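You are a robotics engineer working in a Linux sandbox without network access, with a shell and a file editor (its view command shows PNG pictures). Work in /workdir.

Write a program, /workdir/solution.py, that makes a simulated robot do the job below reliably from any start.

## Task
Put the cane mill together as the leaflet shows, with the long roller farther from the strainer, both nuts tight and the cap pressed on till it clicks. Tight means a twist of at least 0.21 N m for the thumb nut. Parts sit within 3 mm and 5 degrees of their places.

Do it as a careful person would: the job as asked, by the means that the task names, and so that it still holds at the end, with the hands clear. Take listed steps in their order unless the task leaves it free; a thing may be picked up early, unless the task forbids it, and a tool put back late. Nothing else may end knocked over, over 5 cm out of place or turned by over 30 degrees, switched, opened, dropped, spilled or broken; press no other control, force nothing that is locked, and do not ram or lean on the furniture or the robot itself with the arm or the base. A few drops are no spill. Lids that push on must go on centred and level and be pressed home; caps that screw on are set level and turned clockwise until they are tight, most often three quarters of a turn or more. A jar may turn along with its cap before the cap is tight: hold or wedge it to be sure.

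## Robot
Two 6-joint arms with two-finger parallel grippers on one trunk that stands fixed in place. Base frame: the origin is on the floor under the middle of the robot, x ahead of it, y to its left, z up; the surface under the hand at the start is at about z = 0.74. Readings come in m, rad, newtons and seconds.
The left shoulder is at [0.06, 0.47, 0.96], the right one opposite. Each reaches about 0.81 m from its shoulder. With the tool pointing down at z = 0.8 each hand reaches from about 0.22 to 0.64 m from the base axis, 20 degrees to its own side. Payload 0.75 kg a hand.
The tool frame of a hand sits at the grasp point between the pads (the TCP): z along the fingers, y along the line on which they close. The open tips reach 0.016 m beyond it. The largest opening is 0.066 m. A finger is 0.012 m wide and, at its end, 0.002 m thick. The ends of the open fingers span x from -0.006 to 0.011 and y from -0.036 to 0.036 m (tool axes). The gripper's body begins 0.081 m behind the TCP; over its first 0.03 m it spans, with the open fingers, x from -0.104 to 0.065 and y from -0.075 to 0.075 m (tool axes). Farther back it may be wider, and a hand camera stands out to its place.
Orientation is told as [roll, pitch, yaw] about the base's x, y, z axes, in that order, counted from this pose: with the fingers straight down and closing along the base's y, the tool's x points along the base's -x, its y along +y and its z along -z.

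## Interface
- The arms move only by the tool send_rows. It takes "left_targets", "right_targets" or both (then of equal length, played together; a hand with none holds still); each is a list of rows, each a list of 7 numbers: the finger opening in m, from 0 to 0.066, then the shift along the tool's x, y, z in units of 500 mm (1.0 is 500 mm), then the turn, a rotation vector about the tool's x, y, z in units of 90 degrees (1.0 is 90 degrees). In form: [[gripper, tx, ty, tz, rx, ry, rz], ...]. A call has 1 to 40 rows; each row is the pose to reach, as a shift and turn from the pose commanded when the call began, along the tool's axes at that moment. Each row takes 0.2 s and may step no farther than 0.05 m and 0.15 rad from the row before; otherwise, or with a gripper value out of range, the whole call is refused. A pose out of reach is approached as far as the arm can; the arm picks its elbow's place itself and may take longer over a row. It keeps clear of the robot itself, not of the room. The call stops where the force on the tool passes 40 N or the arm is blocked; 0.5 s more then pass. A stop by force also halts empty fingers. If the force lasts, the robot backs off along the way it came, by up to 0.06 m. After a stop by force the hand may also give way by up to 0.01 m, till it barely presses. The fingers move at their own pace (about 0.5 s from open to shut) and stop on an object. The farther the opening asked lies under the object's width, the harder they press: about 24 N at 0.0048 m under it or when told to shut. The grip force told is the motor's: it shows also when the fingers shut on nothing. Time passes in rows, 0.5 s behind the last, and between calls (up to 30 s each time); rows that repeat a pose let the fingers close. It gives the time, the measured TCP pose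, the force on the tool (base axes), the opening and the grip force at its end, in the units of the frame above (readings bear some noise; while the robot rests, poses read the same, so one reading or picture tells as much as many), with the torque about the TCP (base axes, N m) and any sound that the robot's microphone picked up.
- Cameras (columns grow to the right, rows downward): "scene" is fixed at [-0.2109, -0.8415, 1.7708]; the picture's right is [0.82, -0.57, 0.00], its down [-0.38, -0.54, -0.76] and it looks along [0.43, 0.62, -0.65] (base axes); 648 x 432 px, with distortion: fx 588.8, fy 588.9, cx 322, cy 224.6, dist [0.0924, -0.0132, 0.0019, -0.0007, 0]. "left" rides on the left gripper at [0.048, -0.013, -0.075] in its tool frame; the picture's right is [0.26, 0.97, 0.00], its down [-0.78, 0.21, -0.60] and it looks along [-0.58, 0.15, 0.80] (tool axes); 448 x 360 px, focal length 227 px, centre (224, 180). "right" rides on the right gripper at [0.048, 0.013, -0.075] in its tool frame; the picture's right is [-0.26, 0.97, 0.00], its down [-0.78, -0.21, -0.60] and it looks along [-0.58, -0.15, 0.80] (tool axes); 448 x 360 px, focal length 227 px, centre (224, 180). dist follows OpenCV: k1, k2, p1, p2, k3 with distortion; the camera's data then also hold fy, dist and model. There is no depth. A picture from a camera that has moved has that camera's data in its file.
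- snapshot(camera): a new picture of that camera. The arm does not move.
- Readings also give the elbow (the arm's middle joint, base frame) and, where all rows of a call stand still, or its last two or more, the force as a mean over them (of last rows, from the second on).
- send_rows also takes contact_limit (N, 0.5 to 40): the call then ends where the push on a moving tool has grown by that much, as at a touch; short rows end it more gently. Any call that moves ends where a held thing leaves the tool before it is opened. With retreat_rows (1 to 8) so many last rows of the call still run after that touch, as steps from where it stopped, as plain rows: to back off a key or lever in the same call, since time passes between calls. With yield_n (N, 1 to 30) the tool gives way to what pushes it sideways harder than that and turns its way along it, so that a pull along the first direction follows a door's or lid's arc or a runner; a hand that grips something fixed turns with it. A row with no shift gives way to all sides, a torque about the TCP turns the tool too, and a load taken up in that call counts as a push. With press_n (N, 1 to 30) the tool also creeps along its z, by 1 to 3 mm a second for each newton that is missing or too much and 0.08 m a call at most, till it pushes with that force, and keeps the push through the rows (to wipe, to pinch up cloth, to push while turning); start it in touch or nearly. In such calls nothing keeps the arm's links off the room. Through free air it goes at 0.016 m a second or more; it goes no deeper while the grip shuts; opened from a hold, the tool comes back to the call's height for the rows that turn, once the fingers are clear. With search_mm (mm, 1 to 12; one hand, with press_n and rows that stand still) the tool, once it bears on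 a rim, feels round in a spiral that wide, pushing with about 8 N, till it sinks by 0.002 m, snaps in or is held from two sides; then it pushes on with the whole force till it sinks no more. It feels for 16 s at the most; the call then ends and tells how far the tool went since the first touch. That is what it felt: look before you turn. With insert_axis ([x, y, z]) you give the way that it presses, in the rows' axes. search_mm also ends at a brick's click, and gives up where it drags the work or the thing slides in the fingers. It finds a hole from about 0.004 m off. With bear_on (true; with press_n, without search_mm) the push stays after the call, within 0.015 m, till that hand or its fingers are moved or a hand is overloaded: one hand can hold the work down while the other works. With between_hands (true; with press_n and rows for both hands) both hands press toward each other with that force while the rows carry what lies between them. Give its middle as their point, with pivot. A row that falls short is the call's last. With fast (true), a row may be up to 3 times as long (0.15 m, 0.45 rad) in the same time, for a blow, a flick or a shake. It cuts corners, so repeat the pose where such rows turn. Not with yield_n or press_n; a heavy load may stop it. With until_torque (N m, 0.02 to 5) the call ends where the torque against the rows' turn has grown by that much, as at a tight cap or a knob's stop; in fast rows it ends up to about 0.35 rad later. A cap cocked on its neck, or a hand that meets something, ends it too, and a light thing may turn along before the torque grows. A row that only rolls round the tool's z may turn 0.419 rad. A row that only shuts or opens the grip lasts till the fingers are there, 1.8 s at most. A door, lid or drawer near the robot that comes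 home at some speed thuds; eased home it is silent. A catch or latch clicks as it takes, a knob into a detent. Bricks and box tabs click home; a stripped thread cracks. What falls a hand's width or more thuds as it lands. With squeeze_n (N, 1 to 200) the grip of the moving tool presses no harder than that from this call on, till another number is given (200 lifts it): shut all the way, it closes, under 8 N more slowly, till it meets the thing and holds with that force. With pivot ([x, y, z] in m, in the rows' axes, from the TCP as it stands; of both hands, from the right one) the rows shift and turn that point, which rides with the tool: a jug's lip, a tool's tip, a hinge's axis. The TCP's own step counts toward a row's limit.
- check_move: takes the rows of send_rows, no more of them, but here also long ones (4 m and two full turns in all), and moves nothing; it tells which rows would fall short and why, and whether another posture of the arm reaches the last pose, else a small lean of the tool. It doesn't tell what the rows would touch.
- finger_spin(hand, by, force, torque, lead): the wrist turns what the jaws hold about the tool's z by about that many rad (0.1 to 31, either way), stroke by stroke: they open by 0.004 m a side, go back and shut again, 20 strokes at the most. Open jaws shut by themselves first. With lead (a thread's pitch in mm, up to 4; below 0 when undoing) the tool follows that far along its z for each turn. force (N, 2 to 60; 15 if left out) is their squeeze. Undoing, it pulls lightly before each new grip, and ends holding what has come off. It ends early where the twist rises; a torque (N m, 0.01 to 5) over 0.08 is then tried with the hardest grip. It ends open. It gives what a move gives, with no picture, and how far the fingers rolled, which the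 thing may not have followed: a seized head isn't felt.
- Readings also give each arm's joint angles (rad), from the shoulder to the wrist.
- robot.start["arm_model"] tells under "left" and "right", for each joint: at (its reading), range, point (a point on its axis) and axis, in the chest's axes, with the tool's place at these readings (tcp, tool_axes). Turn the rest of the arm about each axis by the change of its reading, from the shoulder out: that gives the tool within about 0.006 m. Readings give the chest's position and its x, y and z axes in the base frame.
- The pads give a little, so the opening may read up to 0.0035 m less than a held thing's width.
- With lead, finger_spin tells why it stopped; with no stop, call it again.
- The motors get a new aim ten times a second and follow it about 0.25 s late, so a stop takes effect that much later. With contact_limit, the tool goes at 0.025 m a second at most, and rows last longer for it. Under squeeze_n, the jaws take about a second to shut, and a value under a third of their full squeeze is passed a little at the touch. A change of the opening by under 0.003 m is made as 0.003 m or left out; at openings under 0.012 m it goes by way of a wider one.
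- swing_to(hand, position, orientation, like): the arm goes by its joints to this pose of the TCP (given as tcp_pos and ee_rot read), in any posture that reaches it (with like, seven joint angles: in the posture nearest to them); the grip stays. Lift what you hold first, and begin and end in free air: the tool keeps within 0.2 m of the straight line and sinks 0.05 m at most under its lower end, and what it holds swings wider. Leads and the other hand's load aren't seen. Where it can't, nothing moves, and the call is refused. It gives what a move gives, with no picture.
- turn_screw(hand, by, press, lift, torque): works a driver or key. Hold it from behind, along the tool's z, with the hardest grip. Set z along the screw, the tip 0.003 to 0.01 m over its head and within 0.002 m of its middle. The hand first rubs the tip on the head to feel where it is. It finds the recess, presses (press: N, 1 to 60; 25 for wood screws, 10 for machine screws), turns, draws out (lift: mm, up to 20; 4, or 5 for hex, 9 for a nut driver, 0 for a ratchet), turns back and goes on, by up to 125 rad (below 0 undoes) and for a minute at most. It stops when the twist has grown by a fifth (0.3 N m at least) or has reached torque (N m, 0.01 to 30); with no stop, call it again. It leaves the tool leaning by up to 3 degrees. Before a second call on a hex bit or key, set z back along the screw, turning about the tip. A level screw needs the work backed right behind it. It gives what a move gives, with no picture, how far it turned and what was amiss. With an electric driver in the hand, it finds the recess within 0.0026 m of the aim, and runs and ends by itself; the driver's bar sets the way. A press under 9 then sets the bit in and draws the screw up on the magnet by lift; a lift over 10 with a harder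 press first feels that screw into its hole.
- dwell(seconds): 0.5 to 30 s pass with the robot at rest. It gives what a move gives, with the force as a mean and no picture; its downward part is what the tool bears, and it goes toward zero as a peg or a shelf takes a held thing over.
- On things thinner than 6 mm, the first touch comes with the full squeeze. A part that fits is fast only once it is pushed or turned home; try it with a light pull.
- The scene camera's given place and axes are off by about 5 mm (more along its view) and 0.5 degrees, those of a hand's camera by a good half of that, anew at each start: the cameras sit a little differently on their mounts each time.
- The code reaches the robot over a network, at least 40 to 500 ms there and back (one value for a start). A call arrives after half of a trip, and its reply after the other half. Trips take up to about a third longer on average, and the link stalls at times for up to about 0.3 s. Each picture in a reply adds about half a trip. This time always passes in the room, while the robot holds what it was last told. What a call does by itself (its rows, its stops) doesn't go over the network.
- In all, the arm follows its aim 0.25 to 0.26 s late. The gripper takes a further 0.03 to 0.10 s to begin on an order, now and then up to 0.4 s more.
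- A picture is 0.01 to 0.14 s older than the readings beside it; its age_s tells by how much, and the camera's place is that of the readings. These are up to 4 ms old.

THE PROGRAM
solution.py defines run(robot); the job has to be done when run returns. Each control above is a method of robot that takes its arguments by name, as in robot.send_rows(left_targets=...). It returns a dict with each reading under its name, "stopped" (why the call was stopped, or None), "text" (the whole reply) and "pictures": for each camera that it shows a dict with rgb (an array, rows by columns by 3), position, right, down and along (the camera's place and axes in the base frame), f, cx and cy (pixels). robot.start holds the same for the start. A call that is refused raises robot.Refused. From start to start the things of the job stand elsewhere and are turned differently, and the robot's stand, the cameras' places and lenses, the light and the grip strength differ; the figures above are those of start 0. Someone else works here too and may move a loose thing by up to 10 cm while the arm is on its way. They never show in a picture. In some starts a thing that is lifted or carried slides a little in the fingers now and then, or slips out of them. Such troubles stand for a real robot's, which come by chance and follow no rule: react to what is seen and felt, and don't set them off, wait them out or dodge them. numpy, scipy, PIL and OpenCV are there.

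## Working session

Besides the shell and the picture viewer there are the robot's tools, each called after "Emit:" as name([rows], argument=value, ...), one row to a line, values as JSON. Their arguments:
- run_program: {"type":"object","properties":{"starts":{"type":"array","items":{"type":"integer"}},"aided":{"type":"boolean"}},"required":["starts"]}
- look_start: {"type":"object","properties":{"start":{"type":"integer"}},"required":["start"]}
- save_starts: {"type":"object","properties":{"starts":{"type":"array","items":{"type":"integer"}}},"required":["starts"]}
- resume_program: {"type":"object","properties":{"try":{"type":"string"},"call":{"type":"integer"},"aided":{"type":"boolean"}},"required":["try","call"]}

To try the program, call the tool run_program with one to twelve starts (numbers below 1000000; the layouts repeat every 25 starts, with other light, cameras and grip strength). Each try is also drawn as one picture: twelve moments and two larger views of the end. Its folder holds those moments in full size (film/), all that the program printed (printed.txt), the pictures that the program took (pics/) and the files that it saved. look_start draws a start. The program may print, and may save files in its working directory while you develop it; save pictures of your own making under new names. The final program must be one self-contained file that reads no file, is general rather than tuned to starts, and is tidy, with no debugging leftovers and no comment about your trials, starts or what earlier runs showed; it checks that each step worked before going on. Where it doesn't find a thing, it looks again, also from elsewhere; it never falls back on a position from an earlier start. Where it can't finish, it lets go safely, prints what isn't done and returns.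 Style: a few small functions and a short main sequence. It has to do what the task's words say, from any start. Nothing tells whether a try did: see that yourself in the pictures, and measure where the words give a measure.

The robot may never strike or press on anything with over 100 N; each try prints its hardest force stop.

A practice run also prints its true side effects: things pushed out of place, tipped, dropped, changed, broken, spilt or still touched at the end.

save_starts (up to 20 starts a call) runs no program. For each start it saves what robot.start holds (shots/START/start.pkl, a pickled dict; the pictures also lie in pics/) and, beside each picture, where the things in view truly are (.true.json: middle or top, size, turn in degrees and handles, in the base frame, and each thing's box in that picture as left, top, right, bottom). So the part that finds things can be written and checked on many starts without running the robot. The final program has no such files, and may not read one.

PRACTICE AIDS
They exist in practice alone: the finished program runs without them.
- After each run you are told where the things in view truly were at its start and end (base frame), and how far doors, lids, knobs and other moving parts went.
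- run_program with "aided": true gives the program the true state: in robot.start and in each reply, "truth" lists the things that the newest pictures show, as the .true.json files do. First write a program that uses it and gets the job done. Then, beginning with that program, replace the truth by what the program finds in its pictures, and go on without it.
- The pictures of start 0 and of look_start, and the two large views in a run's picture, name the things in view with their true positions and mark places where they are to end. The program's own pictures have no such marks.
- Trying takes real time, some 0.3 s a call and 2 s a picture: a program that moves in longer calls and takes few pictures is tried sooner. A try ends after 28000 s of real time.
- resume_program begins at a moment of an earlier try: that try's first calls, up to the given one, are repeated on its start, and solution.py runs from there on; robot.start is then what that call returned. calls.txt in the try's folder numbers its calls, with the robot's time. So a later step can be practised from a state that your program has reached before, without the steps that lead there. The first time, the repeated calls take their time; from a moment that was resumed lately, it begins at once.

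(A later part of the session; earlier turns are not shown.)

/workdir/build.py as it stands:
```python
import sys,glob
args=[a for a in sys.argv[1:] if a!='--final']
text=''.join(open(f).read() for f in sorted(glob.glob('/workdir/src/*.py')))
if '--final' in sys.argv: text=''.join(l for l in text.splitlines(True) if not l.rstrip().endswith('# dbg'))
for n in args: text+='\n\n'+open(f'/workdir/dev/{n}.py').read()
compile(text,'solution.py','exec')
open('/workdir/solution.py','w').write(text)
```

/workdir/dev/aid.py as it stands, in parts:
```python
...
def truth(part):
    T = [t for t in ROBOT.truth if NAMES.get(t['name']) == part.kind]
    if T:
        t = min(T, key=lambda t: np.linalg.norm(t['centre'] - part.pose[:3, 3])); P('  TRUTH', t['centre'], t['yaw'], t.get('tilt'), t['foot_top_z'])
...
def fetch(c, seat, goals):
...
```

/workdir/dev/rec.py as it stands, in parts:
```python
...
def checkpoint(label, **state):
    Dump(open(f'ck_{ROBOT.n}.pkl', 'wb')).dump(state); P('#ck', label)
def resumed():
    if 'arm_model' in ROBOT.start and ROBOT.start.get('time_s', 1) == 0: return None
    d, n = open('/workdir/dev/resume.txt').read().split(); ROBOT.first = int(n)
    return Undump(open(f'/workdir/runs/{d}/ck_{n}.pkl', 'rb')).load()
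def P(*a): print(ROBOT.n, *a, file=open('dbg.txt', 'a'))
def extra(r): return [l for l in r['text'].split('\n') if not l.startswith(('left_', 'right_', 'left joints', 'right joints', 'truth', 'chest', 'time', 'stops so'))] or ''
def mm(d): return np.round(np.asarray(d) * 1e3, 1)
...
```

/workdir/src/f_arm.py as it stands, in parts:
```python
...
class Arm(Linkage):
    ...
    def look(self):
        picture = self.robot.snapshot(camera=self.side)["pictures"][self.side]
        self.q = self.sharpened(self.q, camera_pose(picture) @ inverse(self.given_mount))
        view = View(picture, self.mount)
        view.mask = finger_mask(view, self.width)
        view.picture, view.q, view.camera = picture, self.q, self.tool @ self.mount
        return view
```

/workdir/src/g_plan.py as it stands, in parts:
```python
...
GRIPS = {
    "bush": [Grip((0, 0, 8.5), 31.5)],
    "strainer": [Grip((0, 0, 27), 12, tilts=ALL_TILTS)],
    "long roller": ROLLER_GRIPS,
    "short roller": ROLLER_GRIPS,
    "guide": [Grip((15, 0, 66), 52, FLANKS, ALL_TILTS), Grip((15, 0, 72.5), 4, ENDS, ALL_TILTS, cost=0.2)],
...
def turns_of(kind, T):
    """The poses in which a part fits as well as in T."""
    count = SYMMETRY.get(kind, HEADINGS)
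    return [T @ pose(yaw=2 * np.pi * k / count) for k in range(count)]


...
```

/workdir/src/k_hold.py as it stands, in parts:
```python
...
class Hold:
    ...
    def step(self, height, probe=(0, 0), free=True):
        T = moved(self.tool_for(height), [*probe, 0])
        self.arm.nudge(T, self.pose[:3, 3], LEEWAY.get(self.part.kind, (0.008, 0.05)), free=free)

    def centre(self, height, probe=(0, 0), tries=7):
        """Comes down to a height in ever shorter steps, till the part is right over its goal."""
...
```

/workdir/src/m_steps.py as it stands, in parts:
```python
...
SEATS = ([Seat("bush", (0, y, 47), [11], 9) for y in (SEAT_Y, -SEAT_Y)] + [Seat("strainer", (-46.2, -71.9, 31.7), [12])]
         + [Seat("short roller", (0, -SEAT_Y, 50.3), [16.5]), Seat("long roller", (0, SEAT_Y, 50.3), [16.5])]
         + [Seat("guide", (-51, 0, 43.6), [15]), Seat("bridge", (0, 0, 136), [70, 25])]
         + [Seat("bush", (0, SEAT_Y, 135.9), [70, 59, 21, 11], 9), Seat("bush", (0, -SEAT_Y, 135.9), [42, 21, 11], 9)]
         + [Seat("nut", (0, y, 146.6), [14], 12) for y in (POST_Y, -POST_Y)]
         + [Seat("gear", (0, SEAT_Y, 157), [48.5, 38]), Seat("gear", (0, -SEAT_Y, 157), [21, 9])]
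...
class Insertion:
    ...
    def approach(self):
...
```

```bash
cd /workdir; cat src/f_arm.py src/g_plan.py src/h_calib.py
```

```text
# ---------------------------------------------------------------- moving an arm

OPEN = 0.066
PAD = np.array([3.5, 0, 11]) * MM
ROW_SHIFT, ROW_TURN, MOST_ROWS, SETTLING_ROWS = 0.049, 0.147, 40, 3
STIFFNESS, STRAIN_SHARES = np.array([43, 265, 227, 40, 37, 10]), np.array([1, 1, 0.85, 1, 0.6, 0])
RUNG, RUNGS = 0.02, (1, 3, 5, 8, 12)
SHOULDER_TORQUE, REVERSAL_COSTS = 9.8, np.array([3, 20, 14, 0, 0, 0])


class Arm(Linkage):
    """Moves the tool to true poses, allowing for the slack that friction leaves in each joint."""

    def __init__(self, robot, side):
        super().__init__(robot.start, side)
        self.robot, self.opening, self.burden = robot, OPEN, 0.0
        self.read(robot.start)
        self.heading, self.wanted, self.aim = np.zeros(6), self.q, self.q

    def read(self, reply):
        self.reply, self.q = reply, self.angles(reply)
        self.width = reply[self.side + "_gripper_width"]

    @property
    def tool(self):
        return self.true_pose(self.q)

    def slack(self, q, heading):
        """How far the joints stay from their aim while they turn this way."""
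        lever = self.loads(q)
        middle = np.array([0, 0.044 * lever[1], 0.018 * lever[2], 0, 0.001, 0])
        play = np.array([0.0018, 0.002 + 0.033 * lever[1], 0.0063, 0.0013, 0.0028, 0.0024])
        sag = -self.jacobian(q)[2] * self.burden / STIFFNESS
        return middle + sag - heading * (play + np.abs(sag) * [0, 0.49, 0.2, 0.1, 0.1, 0])

    def heading_for(self, q):
        return np.where(np.abs(q - self.wanted) > 0.0003, np.sign(q - self.wanted), self.heading)

    def steps(self, start, end, pace):
        """Joint angles from start to end, no more than a part of a row's length apart."""
        gap = difference(self.forward(end), self.forward(start))
        count = max(np.linalg.norm(gap[:3]) / ROW_SHIFT, np.linalg.norm(gap[3:]) / ROW_TURN, *np.abs(end - start) / 0.2) / pace
        count = int(count) + 1
        while True:
            angles = np.linspace(start, end, count + 1)
            poses = [self.forward(q) for q in angles]
            gaps = np.array([difference(a, b) for a, b in zip(poses, poses[1:])]).reshape(-1, 2, 3)
            if np.all(np.linalg.norm(gaps, axis=2) < [ROW_SHIFT, ROW_TURN]):
                return list(angles[1:])
            count += 1

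    def send(self, aims, openings, **options):
        origin = inverse(self.forward(self.aim))
        shifts = [origin @ self.forward(aim) for aim in aims]
        rows = [[opening, *T[:3, 3] / 0.5, *rotvec(T) / (np.pi / 2)] for opening, T in zip(openings, shifts)]
        self.read(self.robot.send_rows(**{self.side + "_targets": np.array(rows, float).tolist()}, **options))
        self.aim, self.opening = aims[-1], openings[-1]
        if self.reply["stopped"]:
            P('STOPPED', self.reply["stopped"])  # dbg
            self.heading, self.wanted, self.aim = np.zeros(6), self.q, self.q
        return self.reply["stopped"]

    def follow(self, path, opening=None, pace=0.8, free=True):
        """Goes through joint readings. In free air, the readings at the end correct the aim."""
        aims, opening = [self.aim], self.opening if opening is None else opening
        for q in path:
            self.heading = self.heading_for(q)
            taut = self.wanted - self.slack(self.wanted, self.heading)
            if np.abs(taut - aims[-1]).max() > 0.012:
                aims += self.steps(aims[-1], taut, 1.0)
            aims += self.steps(aims[-1], q - self.slack(q, self.heading), pace)
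            self.wanted = q
        aims += aims[-1:] * SETTLING_ROWS
        for first in range(1, len(aims), MOST_ROWS):
            batch = aims[first:first + MOST_ROWS]
            if self.send(batch, [opening] * len(batch)):
                raise Setback(self.reply["stopped"])
        if free:
            self.relax()

    def glide(self, T, opening=None, step=0.02, **options):
        """Goes straight to a true pose."""
        start = self.true_pose(self.wanted)
        gap = difference(T, start)
        count = 1 + int(max(np.linalg.norm(gap[:3]) / step, np.linalg.norm(gap[3:]) / 0.1))
        return self.follow([self.readings_for(moved(start, gap[:3] * t, gap[3:] * t)) for t in np.arange(1, count + 1) / count],
                           opening, **options)

    def overloaded(self, q):
        """Whether the shoulder is too weak to rise in this posture. It can still hold and sink."""
        reaches = (np.array(self.frames(q))[[2, 4, 6], :3, 3] - self.shoulder) @ about(2, q[0])[:, 0]
        return reaches @ [8.0, 8.0, 3.5 + self.burden] > SHOULDER_TORQUE

    def column(self, q):
        """Readings from q upward, a rung apart: straight up where the arm can, else in the shoulder's arc."""
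        path = [q]
        while len(path) <= RUNGS[-1]:
            T = self.true_pose(q)
            higher = self.backward(raised(T, RUNG)) - self.misreading(q)
            if self.ease(higher) < -0.15 or (self.burden and higher[1] > q[1] - 0.008):
                higher = self.levelled(q - [0, RUNG / 0.55, 0, 0, 0, 0], T[2, :3])
            path.append(q := higher)
        return path

    def crossing(self, start, end, level):
        """Readings from start to end. An overloaded shoulder rises first; a load is kept level."""
        corner = np.r_[start[0], end[1], start[2:]] if self.burden and end[1] < start[1] else start
        legs = [np.linspace(a, b, int(np.ceil(np.abs(b - a).max() / 0.06)) + 1)[1:] for a, b in ((start, corner), (corner, end))]
        path, ups = np.concatenate(legs + [[end]]), [self.true_pose(q)[2, :3] for q in (start, end)]
        return [self.levelled(q, up) if level else q for q, up in zip(path, unit(np.linspace(*ups, len(path))))]

    def nearest(self, T, point, moving, leeway):
        """The readings that bring a point of the tool closest to its place in pose T by these joints, and the misfit."""
        q, scale = self.wanted, 1 / np.array([0.00025] * 3 + [leeway[0], *leeway])
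        for _ in range(4):
            gap = difference(T @ pose(point), self.true_pose(q) @ pose(point)) * scale
            J = self.jacobian(q + self.misreading(q), point) * scale[:, None] * moving
            q = q + np.linalg.solve(J.T @ J + 4 * np.eye(6), J.T @ gap)
        return q, gap @ gap

    def nudge(self, T, point=PAD, leeway=(0.008, 0.02), opening=None, free=True):
        """A short, exact move of a point of the tool. The tool leans and turns a little rather than let a big joint turn back."""
        choices = []
        for big in itertools.product((1, 0), repeat=3):
            q, misfit = self.nearest(T, point, np.r_[big, 1, 1, 1], leeway)
            heading = self.heading_for(q)
            rising = (heading[1] < 0) * (1e5 if self.overloaded(q) else 40)
            choices.append((misfit + sum(big) + rising + (heading != self.heading) @ REVERSAL_COSTS, q))
        q = min(choices, key=lambda choice: choice[0])[1]
        count = 1 + int(np.linalg.norm(T[:3, 3] - self.true_pose(self.wanted)[:3, 3]) / 0.003)
        return self.follow(np.linspace(self.wanted, q, count + 1)[1:], opening, free=free)

    def swayed(self, aim, point, shifts):
        """The aim changed so that the wrist shifts a point of the tool by each of these level shifts."""
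        J = self.jacobian(self.q + self.misreading(self.q), point)[:2, 3:5]
        aims = np.tile(aim, (len(shifts), 1))
        aims[:, 3:5] += np.asarray(shifts)[:, :2] @ J @ np.linalg.inv(J.T @ J + 0.001 * np.eye(2))
        return list(aims)

    def wiggle(self, size, point):
        """Rubs a point of the tool about, quickly along the arm and slowly across it, where the arm is softer."""
        phase, outward = np.linspace(0, 2 * np.pi, 33)[1:, None], about(2, self.q[0])
        shifts = (size + 0.001) * np.sin(8 * phase) * outward[:, 0] + 2 * size * np.sin(phase) * outward[:, 1]
        aims = self.swayed(self.aim, point, shifts) + [self.aim] * SETTLING_ROWS
        return self.send(aims, [self.opening] * len(aims))

    def lean(self, force, point, sways=()):
        """Bears straight down with a point of the tool by straining each joint as that force would, and eases off.

        Meanwhile the wrist sways that point by these level shifts. Gives the tool's pose under the load.
        """
        strain = self.jacobian(self.q + self.misreading(self.q), point)[2] * -force / STIFFNESS * STRAIN_SHARES
        self.heading = np.where(np.abs(strain) > 0.004, np.sign(strain), self.heading)
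        rest = self.q - self.slack(self.q, self.heading)
        aims = self.steps(self.aim, rest, 1) + list(np.linspace(rest, rest + strain, 3 + int(force / 4))[1:])
        for aim in self.swayed(aims[-1], point, sways) if len(sways) else []:
            aims += list(np.linspace(aims[-1], aim, 4)[1:]) + [aim]
        aims += aims[-1:] * SETTLING_ROWS
        self.send(aims, [self.opening] * len(aims))
        pressed = self.tool
        P('  lean', force, self.reply.get(self.side + '_mean force'), extra(self.reply))  # dbg
        aims = list(np.linspace(self.aim, self.q - self.slack(self.q, self.heading), 4)[1:])
        self.send(aims, [self.opening] * len(aims))
        self.wanted = self.q
        return pressed

    def relax(self):
        """Takes the pose that the tool has come to as the one wanted."""
        self.wanted, self.aim = self.q, self.q - self.slack(self.q, self.heading)

    def grip(self, opening, rows=3):
        self.send([self.aim] * rows, [opening] * rows)

    def look(self):
        picture = self.robot.snapshot(camera=self.side)["pictures"][self.side]
        self.q = self.sharpened(self.q, camera_pose(picture) @ inverse(self.given_mount))
        view = View(picture, self.mount)
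        view.mask = finger_mask(view, self.width)
        view.picture, view.q, view.camera = picture, self.q, self.tool @ self.mount
        return view


# ---------------------------------------------------------------- choosing grasps

HEADINGS = 24
LOW_TILTS, ALL_TILTS = (-30, -15, 0, 10, 20, 28, 35, 41), (-30, -15, 0, 10, 20, 28, 35, 41, 50, 60, 70, 80, 90)


class Grip:
    """A way to hold a part: where the fingertips end on it and its width there (mm), from which sides and how steeply."""

    def __init__(self, tips, width, sides=range(HEADINGS), tilts=LOW_TILTS, cost=0.0):
        self.width, self.opening = width * MM, min(OPEN, (width + 12) * MM)
        tilt, heading = np.meshgrid(np.radians(tilts), np.array(sides) * 2 * np.pi / HEADINGS)
        self.tilts, self.tools = tilt.ravel(), np.tile(np.eye(4), (tilt.size, 1, 1))
        self.tools[:, :3, :3] = aimed(heading.ravel(), self.tilts)
        self.tools[:, :3, 3] = np.array(tips) * MM - self.tools[:, :3, :3] @ PAD
        self.tools = raised(self.tools, 0.005 * (np.cos(self.tilts) + np.abs(np.sin(self.tilts))))
        self.costs = cost + 0.2 * np.abs(self.tilts - 0.2)


ENDS, FLANKS = (6, 18), (0, 12)
ROLLER_GRIPS = [Grip((0, 0, 55), 47.5, tilts=ALL_TILTS), Grip((0, 0, 84), 15.6, tilts=ALL_TILTS, cost=0.3)]
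GRIPS = {
    "bush": [Grip((0, 0, 8.5), 31.5)],
    "strainer": [Grip((0, 0, 27), 12, tilts=ALL_TILTS)],
    "long roller": ROLLER_GRIPS,
    "short roller": ROLLER_GRIPS,
    "guide": [Grip((15, 0, 66), 52, FLANKS, ALL_TILTS), Grip((15, 0, 72.5), 4, ENDS, ALL_TILTS, cost=0.2)],
    "bridge": [Grip((0, 0, 1.5), 48, ENDS)],
    "nut": [Grip((0, 0, 5), 30)],
    "gear": [Grip((0, 0, 11), 26)],
    "crank": [Grip((58, 0, 1), 16.6, FLANKS)],
    "cap": [Grip((0, 0, 4), 24)],
}
SYMMETRY = {"guide": 1, "bridge": 2, "gear": 4, "crank": 4}


def turns_of(kind, T):
    """The poses in which a part fits as well as in T."""
    count = SYMMETRY.get(kind, HEADINGS)
    return [T @ pose(yaw=2 * np.pi * k / count) for k in range(count)]


def merits(arm, terrain, tools, opening, rise, most=1):
    """How well the arm reaches each tool pose from above and keeps clear there: 1 is well, under 0 not at all."""
    merit = np.minimum(np.minimum(arm.ease(arm.backward(tools)), arm.ease(arm.backward(raised(tools, rise))) + 0.15), most)
    near = np.flatnonzero(merit > -0.2)
    if len(near):
        merit[near] = np.minimum(merit[near], (terrain.clearance(tools[near], gripper_balls(opening)) - 0.001) / 0.008)
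    return merit


@functools.cache
def fitting(kind, grip):
    """Which of a grip's tool poses keep clear of the part itself."""
    T = pose([0.5, 0, TABLE_Z + 0.2])
    return Terrain([SHAPES[kind].at(T)]).clearance(T @ grip.tools, gripper_balls(grip.opening)) > 0.002


class Plan:
    def __init__(self, score, arm, grip, tool, goal):
        self.score, self.arm, self.grip, self.tool, self.goal = score, arm, grip, tool, goal


def grasp_merits(arm, terrain, kind, grip, poses, rise):
    """The merit of each of a grip's tool poses (columns) with the part in each of these poses (rows)."""
    tools = (np.array(poses)[:, None] @ grip.tools).reshape(-1, 4, 4)
    _, first, back = np.unique(np.round(tools[:, :3].reshape(-1, 12) + 1.23e-6, 4), axis=0, return_index=True, return_inverse=True)
    merit = merits(arm, terrain, tools[first], grip.opening, rise)[back].reshape(len(poses), -1)
    return np.where(fitting(kind, grip), merit, -1)


def plan_carry(arms, terrain, kind, start, goals, rise, drop=0.0):
    """The best arm and grasp for taking a part from its start straight to one of the goals."""
    best = Plan(-1, None, None, None, None)
    for arm in arms:
        for grip in GRIPS[kind]:
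            here = grasp_merits(arm, terrain, kind, grip, [start], 0.03)[0]
            if here.max() > 0:
                there = grasp_merits(arm, terrain, kind, grip, raised(np.array(goals), drop), rise - drop)
                worst = np.minimum(here, there)
                scores = np.where(worst > 0, worst + 0.1 * (here + there) + 0.3 * np.exp(-grip.costs / 0.3) * np.minimum(1, 2 * worst), -1)
                g, k = np.unravel_index(scores.argmax(), scores.shape)
                if scores[g, k] > best.score:
                    best = Plan(scores[g, k], arm, grip, grip.tools[k], goals[g])
                    best.info = here[k], there[g, k], np.degrees(grip.tilts[k])
    return best


# ---------------------------------------------------------------- learning the arms' errors

ERROR_SPREAD = np.r_[np.full(6, 0.04), np.full(4, 0.02)]
SIGHTING_SPREAD = np.array([0.0007] * 3 + [0.004] * 3)
MILL_MIDDLE = pose([0, 0, 0.06])


def finger_edges(opening):
    lines = np.array([[[8.6, 0.2, 16], [-1.2, 0.15, 16]], [[8.6, 1.2, 16], [14.9, 14.9, -15]],
                      [[-1.2, 0.15, 16], [-15.5, 4, -25]]]) * MM + [0, opening / 2, 0]
    lines = np.r_[lines, lines * [1, -1, 1]]
    return Shape(np.concatenate([lines, np.tile([UP, -UP], (len(lines), 1, 1))], 1))


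def find_mount(arm, pictures):
    """Places the hand's camera by where it sees the open fingers; the pictures' mean blurs all else."""
    view = View({**pictures[0], "rgb": np.mean([picture["rgb"] for picture in pictures], 0)}, arm.given_mount)
    edges, doubt = finger_edges(OPEN), [0.005] * 3 + [0.004] * 3
    fits = [fit(edges, pose(unit(view.eye) * depth), [view], doubt, search=20, reaches=(6, 4, 2)) for depth in np.arange(-15, 16, 3) * MM]
    T, found, _ = fit(edges, max(fits, key=lambda result: result[1])[0], [view], doubt, reaches=(2,))
    arm.mount = inverse(T) @ arm.given_mount
    return found


def calibrate(arms, sightings, mill):
    """Sets the arms' errors so that their sightings (arm, readings, mill in the camera's frame) agree on the mill's pose."""
    prior = 1 / np.r_[ERROR_SPREAD, ERROR_SPREAD, 0.05, 0.05, 0.05] ** 2
    for tolerance in np.geomspace(60, 3, 7):
        H, g = np.diag(prior), -prior * np.r_[arms[0].errors, arms[1].errors, 0, 0, 0]
        for arm, q, seen in sightings:
            frames = arm.frames(q + arm.misreading(q))
            T = frames[-1] @ arm.mount @ seen @ MILL_MIDDLE
            axes = np.array([F[:3, :3] @ axis for F, axis in zip(frames, JOINT_AXES)])
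            joints = np.c_[np.cross(axes, T[:3, 3] - np.array(frames)[:6, :3, 3]), axes].T
            J, first = np.zeros((6, 23)), 10 * arms.index(arm)
            J[:, first:first + 10] = np.c_[joints, (joints * arm.loads(q))[:, 1:5]]
            J[[0, 1, 5], [20, 21, 22]] = -1
            J, gap = J / SIGHTING_SPREAD[:, None], difference(mill @ MILL_MIDDLE, T) / SIGHTING_SPREAD
            weight = 1 / (1 + gap @ gap / tolerance ** 2)
            H, g = H + weight * J.T @ J, g + weight * J.T @ gap
        step = np.linalg.solve(H, g)
        arms[0].errors, arms[1].errors = arms[0].errors + step[:10], arms[1].errors + step[10:20]
        mill = moved(mill, [*step[20:22], 0], UP * step[22])
    return mill
```

```bash
cd /workdir; cat src/i_cell.py src/k_hold.py
```

```text
# ---------------------------------------------------------------- the work place

class Part:
    def __init__(self, kind, T):
        self.kind, self.pose, self.seated = kind, T, False

    @property
    def shape(self):
        return SHAPES[self.kind].at(self.pose)


def load_balls(shape):
    points = edge_points(shape, 3)
    points = points[np.unique(np.rint(points / 0.007), axis=0, return_index=True)[1]]
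    return np.c_[points, np.zeros(len(points))]


class Cell:
    """The two arms and what is known of the things on the table."""

    def __init__(self, robot):
        self.robot, self.arms = robot, [Arm(robot, side) for side in ("left", "right")]
        self.mill, self.parts, self.fixtures, self.busy = None, [], [], None

    def terrain(self, without=None):
        return Terrain([BASE.at(self.mill)] + self.fixtures + [part.shape for part in self.parts if part is not without])

    def assembly(self, without=None):
        """The mill as far as it is built, in its own frame."""
        return sum((part.shape.at(inverse(self.mill)) for part in self.parts if part.seated and part is not without), BASE)

    def travel(self, arm, T, terrain, load=None):
        """Rises, crosses over and comes down to a tool pose, by the way that keeps clearest."""
        balls = gripper_balls(OPEN) if load is None else np.r_[gripper_balls(arm.width), load_balls(load)]

        def risks(path):
            return 0.05 + 5 * np.exp(-terrain.clearance(np.array([arm.true_pose(q) for q in path]), balls) / 0.008)

        up, down = arm.column(arm.q), arm.column(arm.readings_for(T))
        up_risks, down_risks, ways = np.cumsum(risks(up)), np.cumsum(risks(down)), []
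        for i, j in itertools.product(RUNGS, RUNGS):
            across = arm.crossing(up[i], down[j], load is not None)
            ways.append((up_risks[i] + risks(across).sum() + down_risks[j], up[1:i + 1], across, down[j - 1::-1]))
        _, rise, across, descent = min(ways, key=lambda way: way[0])
        P(' travel risk %.1f' % _, len(rise), len(descent))  # dbg
        arm.follow(rise + across, pace=0.6 if arm.burden else 0.8)
        arm.follow(descent, OPEN if load is None else None)

    def park(self, arm):
        self.travel(arm, pose([0.3, arm.shoulder[1] * 0.95, 1.08], aimed(0, 0.2)), self.terrain())

    def use(self, arm):
        if self.busy not in (None, arm):
            self.park(self.busy)
        self.busy = arm

    def sight_mill(self, view, guess, cover=None, doubt=1.0, without=None):
        """Where this arm, in this posture, sees the mill."""
        T, found, count = fit(self.assembly(without), guess, [view], np.repeat([0.003, 0.008], 3) * doubt, cover, search=5 * (doubt > 0.5), reaches=(4, 3, 2))
        note('mill', self.busy, view, 'base', T, found, self)  # dbg
        self.found = found  # dbg
        return T

    def sight_part(self, view, part, doubt, search):
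        near = [other.shape for other in self.parts if other is not part and np.linalg.norm(other.pose[:3, 3] - part.pose[:3, 3]) < 0.2]
        T, found, _ = fit(SHAPES[part.kind], part.pose, [view], doubt, sum(near, BASE.at(self.mill)), search=search, reaches=(6, 4, 3, 2))
        note('table', self.busy, view, part.kind, T, found, self)  # dbg
        P(' see', mm(difference(T, part.pose)), 'f %.2f' % found)  # dbg
        if found < 0.4:
            raise Setback(f"the {part.kind} is not where it was")
        part.pose = T


# ---------------------------------------------------------------- a part in the fingers

ROLLER_WEIGHT = 6.0
LEEWAY = {"bridge": (0.004, 0.003), "guide": (0.008, 0.008), "gear": (0.008, 0.015), "crank": (0.008, 0.015)}
PROBES = np.r_[[[0, 0]] * 2, 1.3 * polygon(5)[[0, 2, 4, 1, 3]], 2.6 * polygon(7, 0.4)[[0, 3, 6, 2, 5, 1, 4]]] * MM


def take(cell, part, plan):
    """Comes down on a part, looking twice on the way, and shuts the fingers on it."""
    arm, planned = plan.arm, part.pose @ plan.tool

    def grasp():
        T = part.pose @ plan.tool
        if part.kind not in SYMMETRY:
            T = part.pose @ pose(yaw=yaw_of(inverse(part.pose) @ planned @ inverse(plan.tool))) @ plan.tool
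        return T

    height = max(0.045, edge_points(part.shape)[:, 2].max() + 0.03 - planned[2, 3])
    while height > 0.03 and arm.ease(arm.backward(raised(planned, height))) < 0.1:
        height -= 0.01
    cell.use(arm)
    cell.travel(arm, moved(raised(planned, height), -0.004 * arm.outward(planned)), cell.terrain())
    cell.sight_part(arm.look(), part, [0.01, 0.01, 0.004, 0.008, 0.008, 0.08], 30)
    arm.glide(raised(grasp(), 0.012), plan.grip.opening)
    cell.sight_part(arm.look(), part, [0.003, 0.003, 0.003, 0.008, 0.008, 0.03], 6)
    for _ in range(3):
        arm.nudge(grasp())
        if np.linalg.norm(difference(arm.tool @ pose(PAD), grasp() @ pose(PAD))[:3]) < 0.002:
            break
    P(' grasp err', mm(difference(arm.tool, grasp())))  # dbg
    arm.grip(0, 4)
    if abs(arm.width - plan.grip.width) > 0.004:
        raise Setback(f"the fingers missed the {part.kind}")
    return Hold(cell, arm, part, plan.grip)


class Hold:
    """A part in the fingers. Its goal is given in the world as this arm sees it."""

    def __init__(self, cell, arm, part, grip):
        self.cell, self.arm, self.part, self.grip = cell, arm, part, grip
        self.pose, self.goal = inverse(arm.tool) @ part.pose, part.pose
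        arm.burden = ROLLER_WEIGHT * ("roller" in part.kind)

    @property
    def shape(self):
        return SHAPES[self.part.kind].at(self.pose)

    @property
    def error(self):
        return difference(self.arm.tool @ self.pose, self.goal)

    def tool_for(self, height):
        return raised(self.goal, height) @ inverse(self.pose)

    def look(self):
        """Takes a picture and finds in it how the part now sits in the fingers."""
        view, shape = self.arm.look(), SHAPES[self.part.kind]
        camera, view.camera = view.camera, self.arm.mount
        T, found, _ = fit(shape, self.pose, [view], [0.002, 0.0015, 0.002, 0.02, 0.04, 0.02], search=5, reaches=(4, 3, 2))
        if found < 0.55:
            swings = [pose(PAD, about(1, angle)) @ pose(-PAD) @ self.pose for angle in np.arange(-0.48, 0.5, 0.08)]
            wide = max((fit(shape, guess, [view], [0.004, 0.001, 0.004, 0.02, 0.06, 0.02], search=12, reaches=(6, 4, 3, 2)) for guess in swings),
                       key=lambda result: result[1])
            P('  wide %.2f -> %.2f' % (found, wide[1]))  # dbg
            T, found, _ = wide if wide[1] > found + 0.05 else (T, found, _)
        d = difference(T, self.pose)  # dbg
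        if found < .55 or np.abs(d[:3]).max() > .001 or np.abs(d[3:]).max() > .02: P(' hand', mm(d), 'f %.2f' % found, 'w', mm(self.arm.width))  # dbg
        note('hand', self.arm, view, self.part.kind, T, found, self.cell)  # dbg
        self.pose, view.camera = T, camera
        return view

    def lift(self):
        self.arm.glide(raised(self.arm.tool, 0.03))
        self.look()

    def choose_goal(self, goals, drop, rise):
        tools = raised(np.array(goals), drop) @ inverse(self.pose)
        merit = merits(self.arm, self.cell.terrain(self.part), tools, self.grip.opening, rise - drop, 3)
        P(' goal merit %.2f' % merit.max())  # dbg
        if merit.max() < -0.2:
            raise Setback(f"the {self.part.kind} cannot be set in as it is held")
        self.goal = goals[merit.argmax()]

    def hover(self, height):
        """Carries the part to over its goal, at least this high, and as high as it takes to keep well clear."""
        terrain, balls = self.cell.terrain(self.part), np.r_[gripper_balls(self.arm.width), load_balls(self.shape)]
        heights = height + np.arange(0, 0.1, 0.004)
        tools = np.array([self.tool_for(h) for h in heights])
        scores = np.minimum(terrain.clearance(tools, balls), 0.02) - 0.05 * heights - np.maximum(-self.arm.ease(self.arm.backward(tools)), 0)
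        T = tools[scores.argmax()]
        self.cell.travel(self.arm, moved(T, -0.004 * self.arm.outward(T)), terrain, self.shape)

    def step(self, height, probe=(0, 0), free=True):
        T = moved(self.tool_for(height), [*probe, 0])
        self.arm.nudge(T, self.pose[:3, 3], LEEWAY.get(self.part.kind, (0.008, 0.05)), free=free)

    def centre(self, height, probe=(0, 0), tries=7):
        """Comes down to a height in ever shorter steps, till the part is right over its goal."""
        log = []  # dbg
        for count in range(tries):
            error = self.error
            off = np.linalg.norm(error[:2] - probe) + abs(error[5]) * 0.09 * (self.part.kind == "bridge")
            if off < 0.0005 + 0.00005 * count and height - 0.0015 < error[2] < height + 0.002:
                break
            self.step(max(height, 0.6 * height + 0.4 * error[2] - 0.0005), probe)
            log.append(mm(self.error[:3]).tolist())  # dbg
        P(' centre', log, mm(self.error[3:]))  # dbg

    def sink(self, height, probe=(0, 0)):
        """Lowers the part to a height, with a wiggle if it catches. Tells whether it got there."""
        self.step(height - 0.0025, probe, free=False)
        log = [mm(self.error[:3]).tolist()]  # dbg
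        for size in (0.0012, 0.0022):
            if self.error[2] > height:
                self.arm.wiggle(size, self.pose[:3, 3])
                log.append(mm(self.error[:3]).tolist())  # dbg
        P(' sink', mm(height), log, mm(self.error[3:]))  # dbg
        return self.error[2] <= height

    def release(self):
        self.arm.grip(self.grip.opening - 0.002)
        self.arm.burden = 0.0
        self.arm.relax()
```

```bash
cd /workdir; cat src/m_steps.py; cat dev/aid.py dev/x13.py dev/rec.py dev/world.py
```

```text
# ---------------------------------------------------------------- putting parts in their seats

class Seat:
    """A part's place in the mill, the heights over it at which the part may catch, and the height to let go at (mm)."""

    def __init__(self, kind, place, gates, drop=3.5):
        self.kind, self.place, self.gates, self.drop = kind, pose(np.array(place) * MM), np.array(gates) * MM, drop * MM
        self.rise = self.gates[0] + 0.012


SEATS = ([Seat("bush", (0, y, 47), [11], 9) for y in (SEAT_Y, -SEAT_Y)] + [Seat("strainer", (-46.2, -71.9, 31.7), [12])]
         + [Seat("short roller", (0, -SEAT_Y, 50.3), [16.5]), Seat("long roller", (0, SEAT_Y, 50.3), [16.5])]
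         + [Seat("guide", (-51, 0, 43.6), [15]), Seat("bridge", (0, 0, 136), [70, 25])]
         + [Seat("bush", (0, SEAT_Y, 135.9), [70, 59, 21, 11], 9), Seat("bush", (0, -SEAT_Y, 135.9), [42, 21, 11], 9)]
         + [Seat("nut", (0, y, 146.6), [14], 12) for y in (POST_Y, -POST_Y)]
         + [Seat("gear", (0, SEAT_Y, 157), [48.5, 38]), Seat("gear", (0, -SEAT_Y, 157), [21, 9])]
         + [Seat("crank", (0, SEAT_Y, 178), [27.5, 17]), Seat("cap", (0, SEAT_Y, 195), [10.5], 8)])


class Insertion:
    """Brings a held part into its seat, by where the hand's camera sees the mill."""

    def __init__(self, hold, seat, seen=None):
        self.hold, self.cell, self.seat, self.blind = hold, hold.cell, seat, seen is not None
        self.place = inverse(self.cell.mill) @ hold.goal
        self.seen = seen if self.blind else self.cell.mill
        hold.goal = self.seen @ self.place

    def look(self):
        view = self.hold.look()
        self.seen = self.cell.sight_mill(view, self.seen, self.hold.shape.at(self.hold.arm.tool), 0.05 if self.blind else 1)
        self.hold.goal = self.seen @ self.place
        P(' mill', mm(difference(self.seen, self.cell.mill))[:3], 'f %.2f' % self.cell.found, 'ERR', mm(self.hold.error))  # dbg

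    def approach(self):
        hold, gate = self.hold, self.seat.gates[0]
        hold.hover(gate + 0.012)
        self.look()
        if hold.error[2] > gate + 0.035:
            hold.step(hold.error[2] - 0.008)
        hold.step(min(hold.error[2] - 0.002, gate + 0.009))
        self.look()

    def thread(self, gate):
        hold = self.hold
        for count, probe in enumerate(PROBES):
            if count:
                hold.arm.relax()
                hold.step(gate + 0.005, probe)
                self.look()
            hold.centre(gate + 0.002, probe, 7 if gate == self.seat.gates[0] else 3)
            if hold.sink(max(gate - 0.003, self.seat.drop), probe):
                return
        raise Setback(f"the {self.seat.kind} does not go in")

    def finish(self):
        hold = self.hold
        for height in np.linspace(hold.error[2], self.seat.drop, 1 + int(np.ceil(max(hold.error[2] - self.seat.drop, 0) / 0.007)))[1:]:
            hold.sink(height)
        hold.release()
        hold.part.pose, hold.part.seated = self.cell.mill @ self.place, True


def inspect(cell, arm, part, seen):
    """Rises off a seated part and measures how far it is from its place."""
    arm.follow(arm.column(arm.q)[1:3], max(arm.opening, 0.03))
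    view = arm.look()
    seen = cell.sight_mill(view, seen, part.shape, without=part)
    place = seen @ inverse(cell.mill) @ part.pose
    T, found, _ = fit(SHAPES[part.kind], place, [view], [0.0007, 0.0007, 0.004, 0.04, 0.04, 0.1], cell.assembly(part).at(seen), search=6)
    note('placed', arm, view, part.kind, T, found, cell)  # dbg
    P(' placed', mm(difference(T, place)), 'f %.2f %.2f' % (cell.found, found)); truth(part)  # dbg
    part.pose = part.pose @ pose(yaw=yaw_of(inverse(place) @ T))
    return difference(T, place), found


def press(arm, point, opening, force, sways):
    """Sets the fingertips down on a point and leans on it."""
    axes = arm.tool[:3, :3]
    corners = np.array([[8.6, 0, 16], [-1.2, 0, 16]]) * MM
    weights = np.exp(-(corners - corners.mean(0)) @ axes[2] / 0.001)
    tip = weights @ corners / weights.sum()
    T, ahead = pose(point - axes @ tip, axes), unit(np.cross(axes[:, 1], UP))
    ahead *= np.sign(ahead @ arm.outward(T))
    arm.glide(raised(T, 0.018))
    arm.nudge(raised(T, 0.011), tip, opening=opening)
    arm.nudge(raised(T, 0.007), tip)
    arm.nudge(raised(T, 0.002), tip)
    err = lambda A: mm((apply(A, tip) - point) @ np.c_[ahead, np.cross(UP, ahead), UP]); before = err(arm.tool)  # dbg
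    pressed = arm.lean(force, tip, [ahead * sway for sway in sways])
    P(' leant', before, err(pressed))  # dbg
    return apply(pressed, tip)[2] - point[2]
def note(what, arm, v, kind, T, f, c):
    ROBOT.views.append(dict(what=what, call=ROBOT.n, side=arm.side, q=v.q, camera=v.camera, mount=arm.mount, errors=arm.errors, width=arm.width, kind=kind, T=T, f=f, picture=v.picture, mask=v.mask,
                            placed=[(p.kind, inverse(c.mill) @ p.pose) for p in c.parts if p.seated]))
def truth(part):
    T = [t for t in ROBOT.truth if NAMES.get(t['name']) == part.kind]
    if T:
        t = min(T, key=lambda t: np.linalg.norm(t['centre'] - part.pose[:3, 3])); P('  TRUTH', t['centre'], t['yaw'], t.get('tilt'), t['foot_top_z'])
def viewpoint(arm, target, distance, R):
    ray = unit(np.array([0, -0.3, 1]))
    return pose(target - R @ (arm.mount[:3, 3] + arm.mount[:3, :3] @ ray * distance), R)
def learn(s):
    views = []; ter = s.terrain(); target = apply(s.mill, [0, 0, 0.05])
    for arm in s.arms: find_mount(arm, [ROBOT.start['pictures'][arm.side]]); s.park(arm)
    for arm in s.arms:
        mine = []; d = arm.outward(s.mill); az = np.arctan2(d[1], d[0])
        for dist, head, tilt, spin in ((.42, 0, .3, 0), (.3, .7, .25, .5), (.27, 0, .3, 1.0), (.26, 0, .45, 0), (.27, 0, .3, -1.0), (.3, -.7, .25, -.5), (.36, 0, .6, 0)):
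            for extra in (0, .1, .2, .3, .4):
                T = viewpoint(arm, target, dist, aimed(az + head, tilt + extra) @ rot(UP * spin)); T = raised(T, max(0, .97 - T[2, 3]))
                if arm.ease(arm.backward(T)) > .4: break
            else: P('no view'); continue
            arm.follow([arm.readings_for(T)]); mine.append(arm.look())
        find_mount(arm, [v.picture for v in mine]); views += [(arm, v) for v in mine]; s.park(arm)
    for rd in range(3):
        S = []; F = []
        for arm, v in views:
            v.camera = arm.true_pose(v.q) @ arm.mount
            if rd == 0:
                tries = [fit(BASE, moved(s.mill, turn=v.camera[:3, 2] * a), [v], [.015] * 3 + [.04] * 3, search=28, reaches=(8, 6, 4, 2)) for a in (-.06, 0, .06)]
                T, f, c = max(tries, key=lambda t: t[1])
            else: T, f, c = fit(BASE, s.mill, [v], [.005] * 3 + [.015] * 3, reaches=(5, 3, 2))
            S.append((arm, v.q, inverse(v.camera) @ T)); F.append(f)
        s.mill = calibrate(s.arms, S, s.mill)
    r = np.array([difference(a.true_pose(q) @ a.mount @ z @ MILL_MIDDLE, s.mill @ MILL_MIDDLE) for a, q, z in S])
    P('mill', mm(s.mill[:2, 3]), mm(yaw_of(s.mill)), 'res', mm(r.std(0)), 'found', np.round(np.mean(F), 2))
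def begin(robot):
    c = Cell(robot); c.mill, parts, c.fixtures = from_truth(robot.start['truth']); c.parts = [Part(k, T) for k, T, _ in parts]
    c.fixtures.append(block(-36, 36, -85, 85, 0, 24).at(c.mill @ pose([.06, .275, 0]))); learn(c); return c
def fetch(c, seat, goals):
    k = seat.kind
    for attempt in range(3):
        plan, part = max(((plan_carry(c.arms, c.terrain(p), k, p.pose, goals, seat.rise, seat.drop - .0025), p) for p in c.parts if p.kind == k and not p.seated), key=lambda t: t[0].score)
        arm = plan.arm; P('=====', SEATS.index(seat), k, arm.side, np.round(plan.info, 2), 'w', plan.grip.width); seen = None
        if k == 'bridge':
            c.use(arm); c.travel(arm, raised(plan.goal @ plan.tool, seat.gates[0]), c.terrain()); seen = c.sight_mill(arm.look(), c.mill); P(' rehearsed', mm(difference(seen, c.mill)), c.found)
        try: hold = take(c, part, plan)
        except Setback as e:
            P('setback', e); t = min((t for t in from_truth(ROBOT.truth)[1] if t[0] == k), key=lambda t: np.linalg.norm(t[1][:3, 3] - part.pose[:3, 3])); part.pose = t[1]
            arm.glide(raised(arm.tool, .01), OPEN); continue
        hold.lift(); hold.choose_goal(goals, seat.drop - .0025, seat.rise); return Insertion(hold, seat, seen)
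def experiment(robot):
    st = resumed(); c, first = (st['c'], st['i']) if st else (begin(robot), 0)
    for i in range(first, 9):
        checkpoint('step', c=c, i=i); seat = SEATS[i]; k = seat.kind
        job = fetch(c, seat, turns_of(k, c.mill @ seat.place)); job.approach(); arm, part = job.hold.arm, job.hold.part
        for gate in seat.gates: job.thread(gate)
        job.finish()
        if k == 'bush': press(arm, apply(job.hold.goal, [0, 0, .019]), .021, 13, np.array([9, -2, 6]) * MM)
        inspect(c, arm, part, job.seen)
    checkpoint('step', c=c, i=9)
import pickle, time, traceback, os
np.set_printoptions(precision=1, suppress=True, linewidth=200)
class Recorder:
    def __init__(s, robot):
        s.robot, s.start, s.Refused = robot, robot.start, robot.Refused; s.first = 0
        s.log = [('start', {}, s.slim(robot.start))]; s.truth = robot.start.get('truth', []); s.last = robot.start; s.views = []
    @property
    def n(s): return s.first + len(s.log) - 1
    def slim(s, r):
        d = {a: b for a, b in r.items() if a != 'pictures'}
        d['pictures'] = {c: {a: b for a, b in p.items() if a != 'rgb'} for c, p in r['pictures'].items()}
        return d
    def __getattr__(s, n):
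        def call(**k):
            r = getattr(s.robot, n)(**k)
            s.log.append((n, k, s.slim(r))); s.truth = r.get('truth', s.truth)
            if 'left_tcp_pos' in r: s.last = r
            return r
        return call
    def save(s):
        pickle.dump(s.log, open('log.pkl', 'wb')); pickle.dump(s.views, open('views.pkl', 'wb'))
class Dump(pickle.Pickler):
    def persistent_id(s, o):
        if isinstance(o, Recorder): return ('robot',)
        if isinstance(o, type) and globals().get(o.__name__) is o: return ('class', o.__name__)
        if isinstance(o, Grip): return next(('grip', k, g.index(o)) for k, g in GRIPS.items() if o in g)
class Undump(pickle.Unpickler):
    def persistent_load(s, p): return ROBOT if p[0] == 'robot' else globals()[p[1]] if p[0] == 'class' else GRIPS[p[1]][p[2]]
def checkpoint(label, **state):
    Dump(open(f'ck_{ROBOT.n}.pkl', 'wb')).dump(state); P('#ck', label)
def resumed():
    if 'arm_model' in ROBOT.start and ROBOT.start.get('time_s', 1) == 0: return None
    d, n = open('/workdir/dev/resume.txt').read().split(); ROBOT.first = int(n)
    return Undump(open(f'/workdir/runs/{d}/ck_{n}.pkl', 'rb')).load()
def P(*a): print(ROBOT.n, *a, file=open('dbg.txt', 'a'))
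def extra(r): return [l for l in r['text'].split('\n') if not l.startswith(('left_', 'right_', 'left joints', 'right joints', 'truth', 'chest', 'time', 'stops so'))] or ''
def mm(d): return np.round(np.asarray(d) * 1e3, 1)
def run(robot):
    global ROBOT
    ROBOT = r = Recorder(robot); t = time.time(); c = time.process_time()
    try: experiment(r)
    except Exception: print(traceback.format_exc()[-500:]); P(traceback.format_exc())
    r.save(); print('calls', r.n, 'real s', round(time.time() - t), 'cpu', round(time.process_time() - c))
NAMES={'bronze bush':'bush','juice strainer':'strainer','feed guide':'guide','long roller':'long roller','short roller':'short roller','mill gear':'gear','mill bridge':'bridge','mill crank':'crank','thumb nut':'nut','shaft cap':'cap'}
MIDDLE={'bush':(0,0,9.5),'strainer':(0,0,20),'guide':(2,0,40),'long roller':(0,0,77.5),'short roller':(0,0,63.7),'gear':(0,0,11),'bridge':(0,0,5),'crank':(52.5,0,29),'nut':(0,0,8),'cap':(0,0,8.5)}
def from_truth(T):
    parts=[];mill=None;others=[]
    for t in T:
        c=np.array(t['centre']); a=np.radians(t['yaw']); k=NAMES.get(t['name'])
        if 'base' in t['name']: mill=pose([c[0]+.018,c[1],TABLE_Z])
        elif k is None:
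            s=np.array(t['size'])*500; others.append(block(-s[0],s[0],-s[1],s[1],-s[2],s[2]).at(pose(c,yaw=a)))
        else:
            R=rot(UP*(a+(np.pi/2 if k in('guide','bridge') else 0)))
            P=pose(c-R@np.array(MIDDLE[k])*MM,R)
            if t.get('tilt',0)<3: P[2,3]=TABLE_Z if abs(P[2,3]-TABLE_Z)<.003 else P[2,3]
            parts.append([k,P,t])
    return mill,parts,others
STEPS=[('bush',0,SEAT_Y,47),('bush',0,-SEAT_Y,47),('strainer',-46.2,-71.9,31.7),('long roller',0,SEAT_Y,50.3),('short roller',0,-SEAT_Y,50.3),('guide',-51,0,43.6),('bridge',0,0,136),
 ('bush',0,SEAT_Y,135.9),('bush',0,-SEAT_Y,135.9),('nut',0,POST_Y,146.6),('nut',0,-POST_Y,146.6),('gear',0,SEAT_Y,157),('gear',0,-SEAT_Y,157),('crank',0,SEAT_Y,178),('cap',0,SEAT_Y,195)]
```

```bash
cd /workdir; cat > dev/x14.py <<'EOF'
def experiment(robot):
    st = resumed(); c, first = st['c'], st['i']
    P('mill', c.mill[:3, 3] * 1000)
    GRIPS['nut'][0].costs = 3 * np.abs(GRIPS['nut'][0].tilts)
    seat = SEATS[first]; k = seat.kind
    job = fetch(c, seat, turns_of(k, c.mill @ seat.place)); job.approach(); arm, part = job.hold.arm, job.hold.part
    checkpoint('over', c=c, job=job)
    job.hold.centre(seat.gates[0] + .002); truth(part)
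    for h in (.012, .009, .006):
        job.hold.step(h, free=False); P('down', h, mm(job.hold.error), extra(arm.reply)); job.look(); truth(part)
    checkpoint('on', c=c, job=job)
EOF
python build.py rec world aid x14; echo "026_start6 476" > dev/resume.txt; grep -n "mill \[" runs/026_start6/dbg.txt | head -2; grep -n "=====" runs/026_start6/dbg.txt
```

```text
5:36 mill [471.7   1.3] -6.4 res [0.4 0.6 0.5 3.3 4.  1.8] found 0.71
15:48  mill [ 0.7 -0.5 -0.1] f 0.73 ERR [-2.2 -2.9 47.7 10.   5.2 -4.6]
7:36 ===== 0 bush right [ 1.   0.9 28. ] w 0.0315
24:69 ===== 1 bush left [ 1.   0.9 28. ] w 0.0315
42:104 ===== 2 strainer right [ 1.  1. 10.] w 0.012
58:127 ===== 3 short roller left [ 1.  1. 28.] w 0.0475
74:154 ===== 4 long roller left [ 1.  1. 20.] w 0.0156
99:199 ===== 5 guide left [ 1.  1. 70.] w 0.052000000000000005
104:205 ===== 5 guide left [ 1.  1. 70.] w 0.052000000000000005
119:230 ===== 6 bridge left [ 0.   0.8 28. ] w 0.048
146:290 ===== 7 bush left [ 1.   0.9 20. ] w 0.0315
193:393 ===== 8 bush right [ 1.   0.9 20. ] w 0.0315
```

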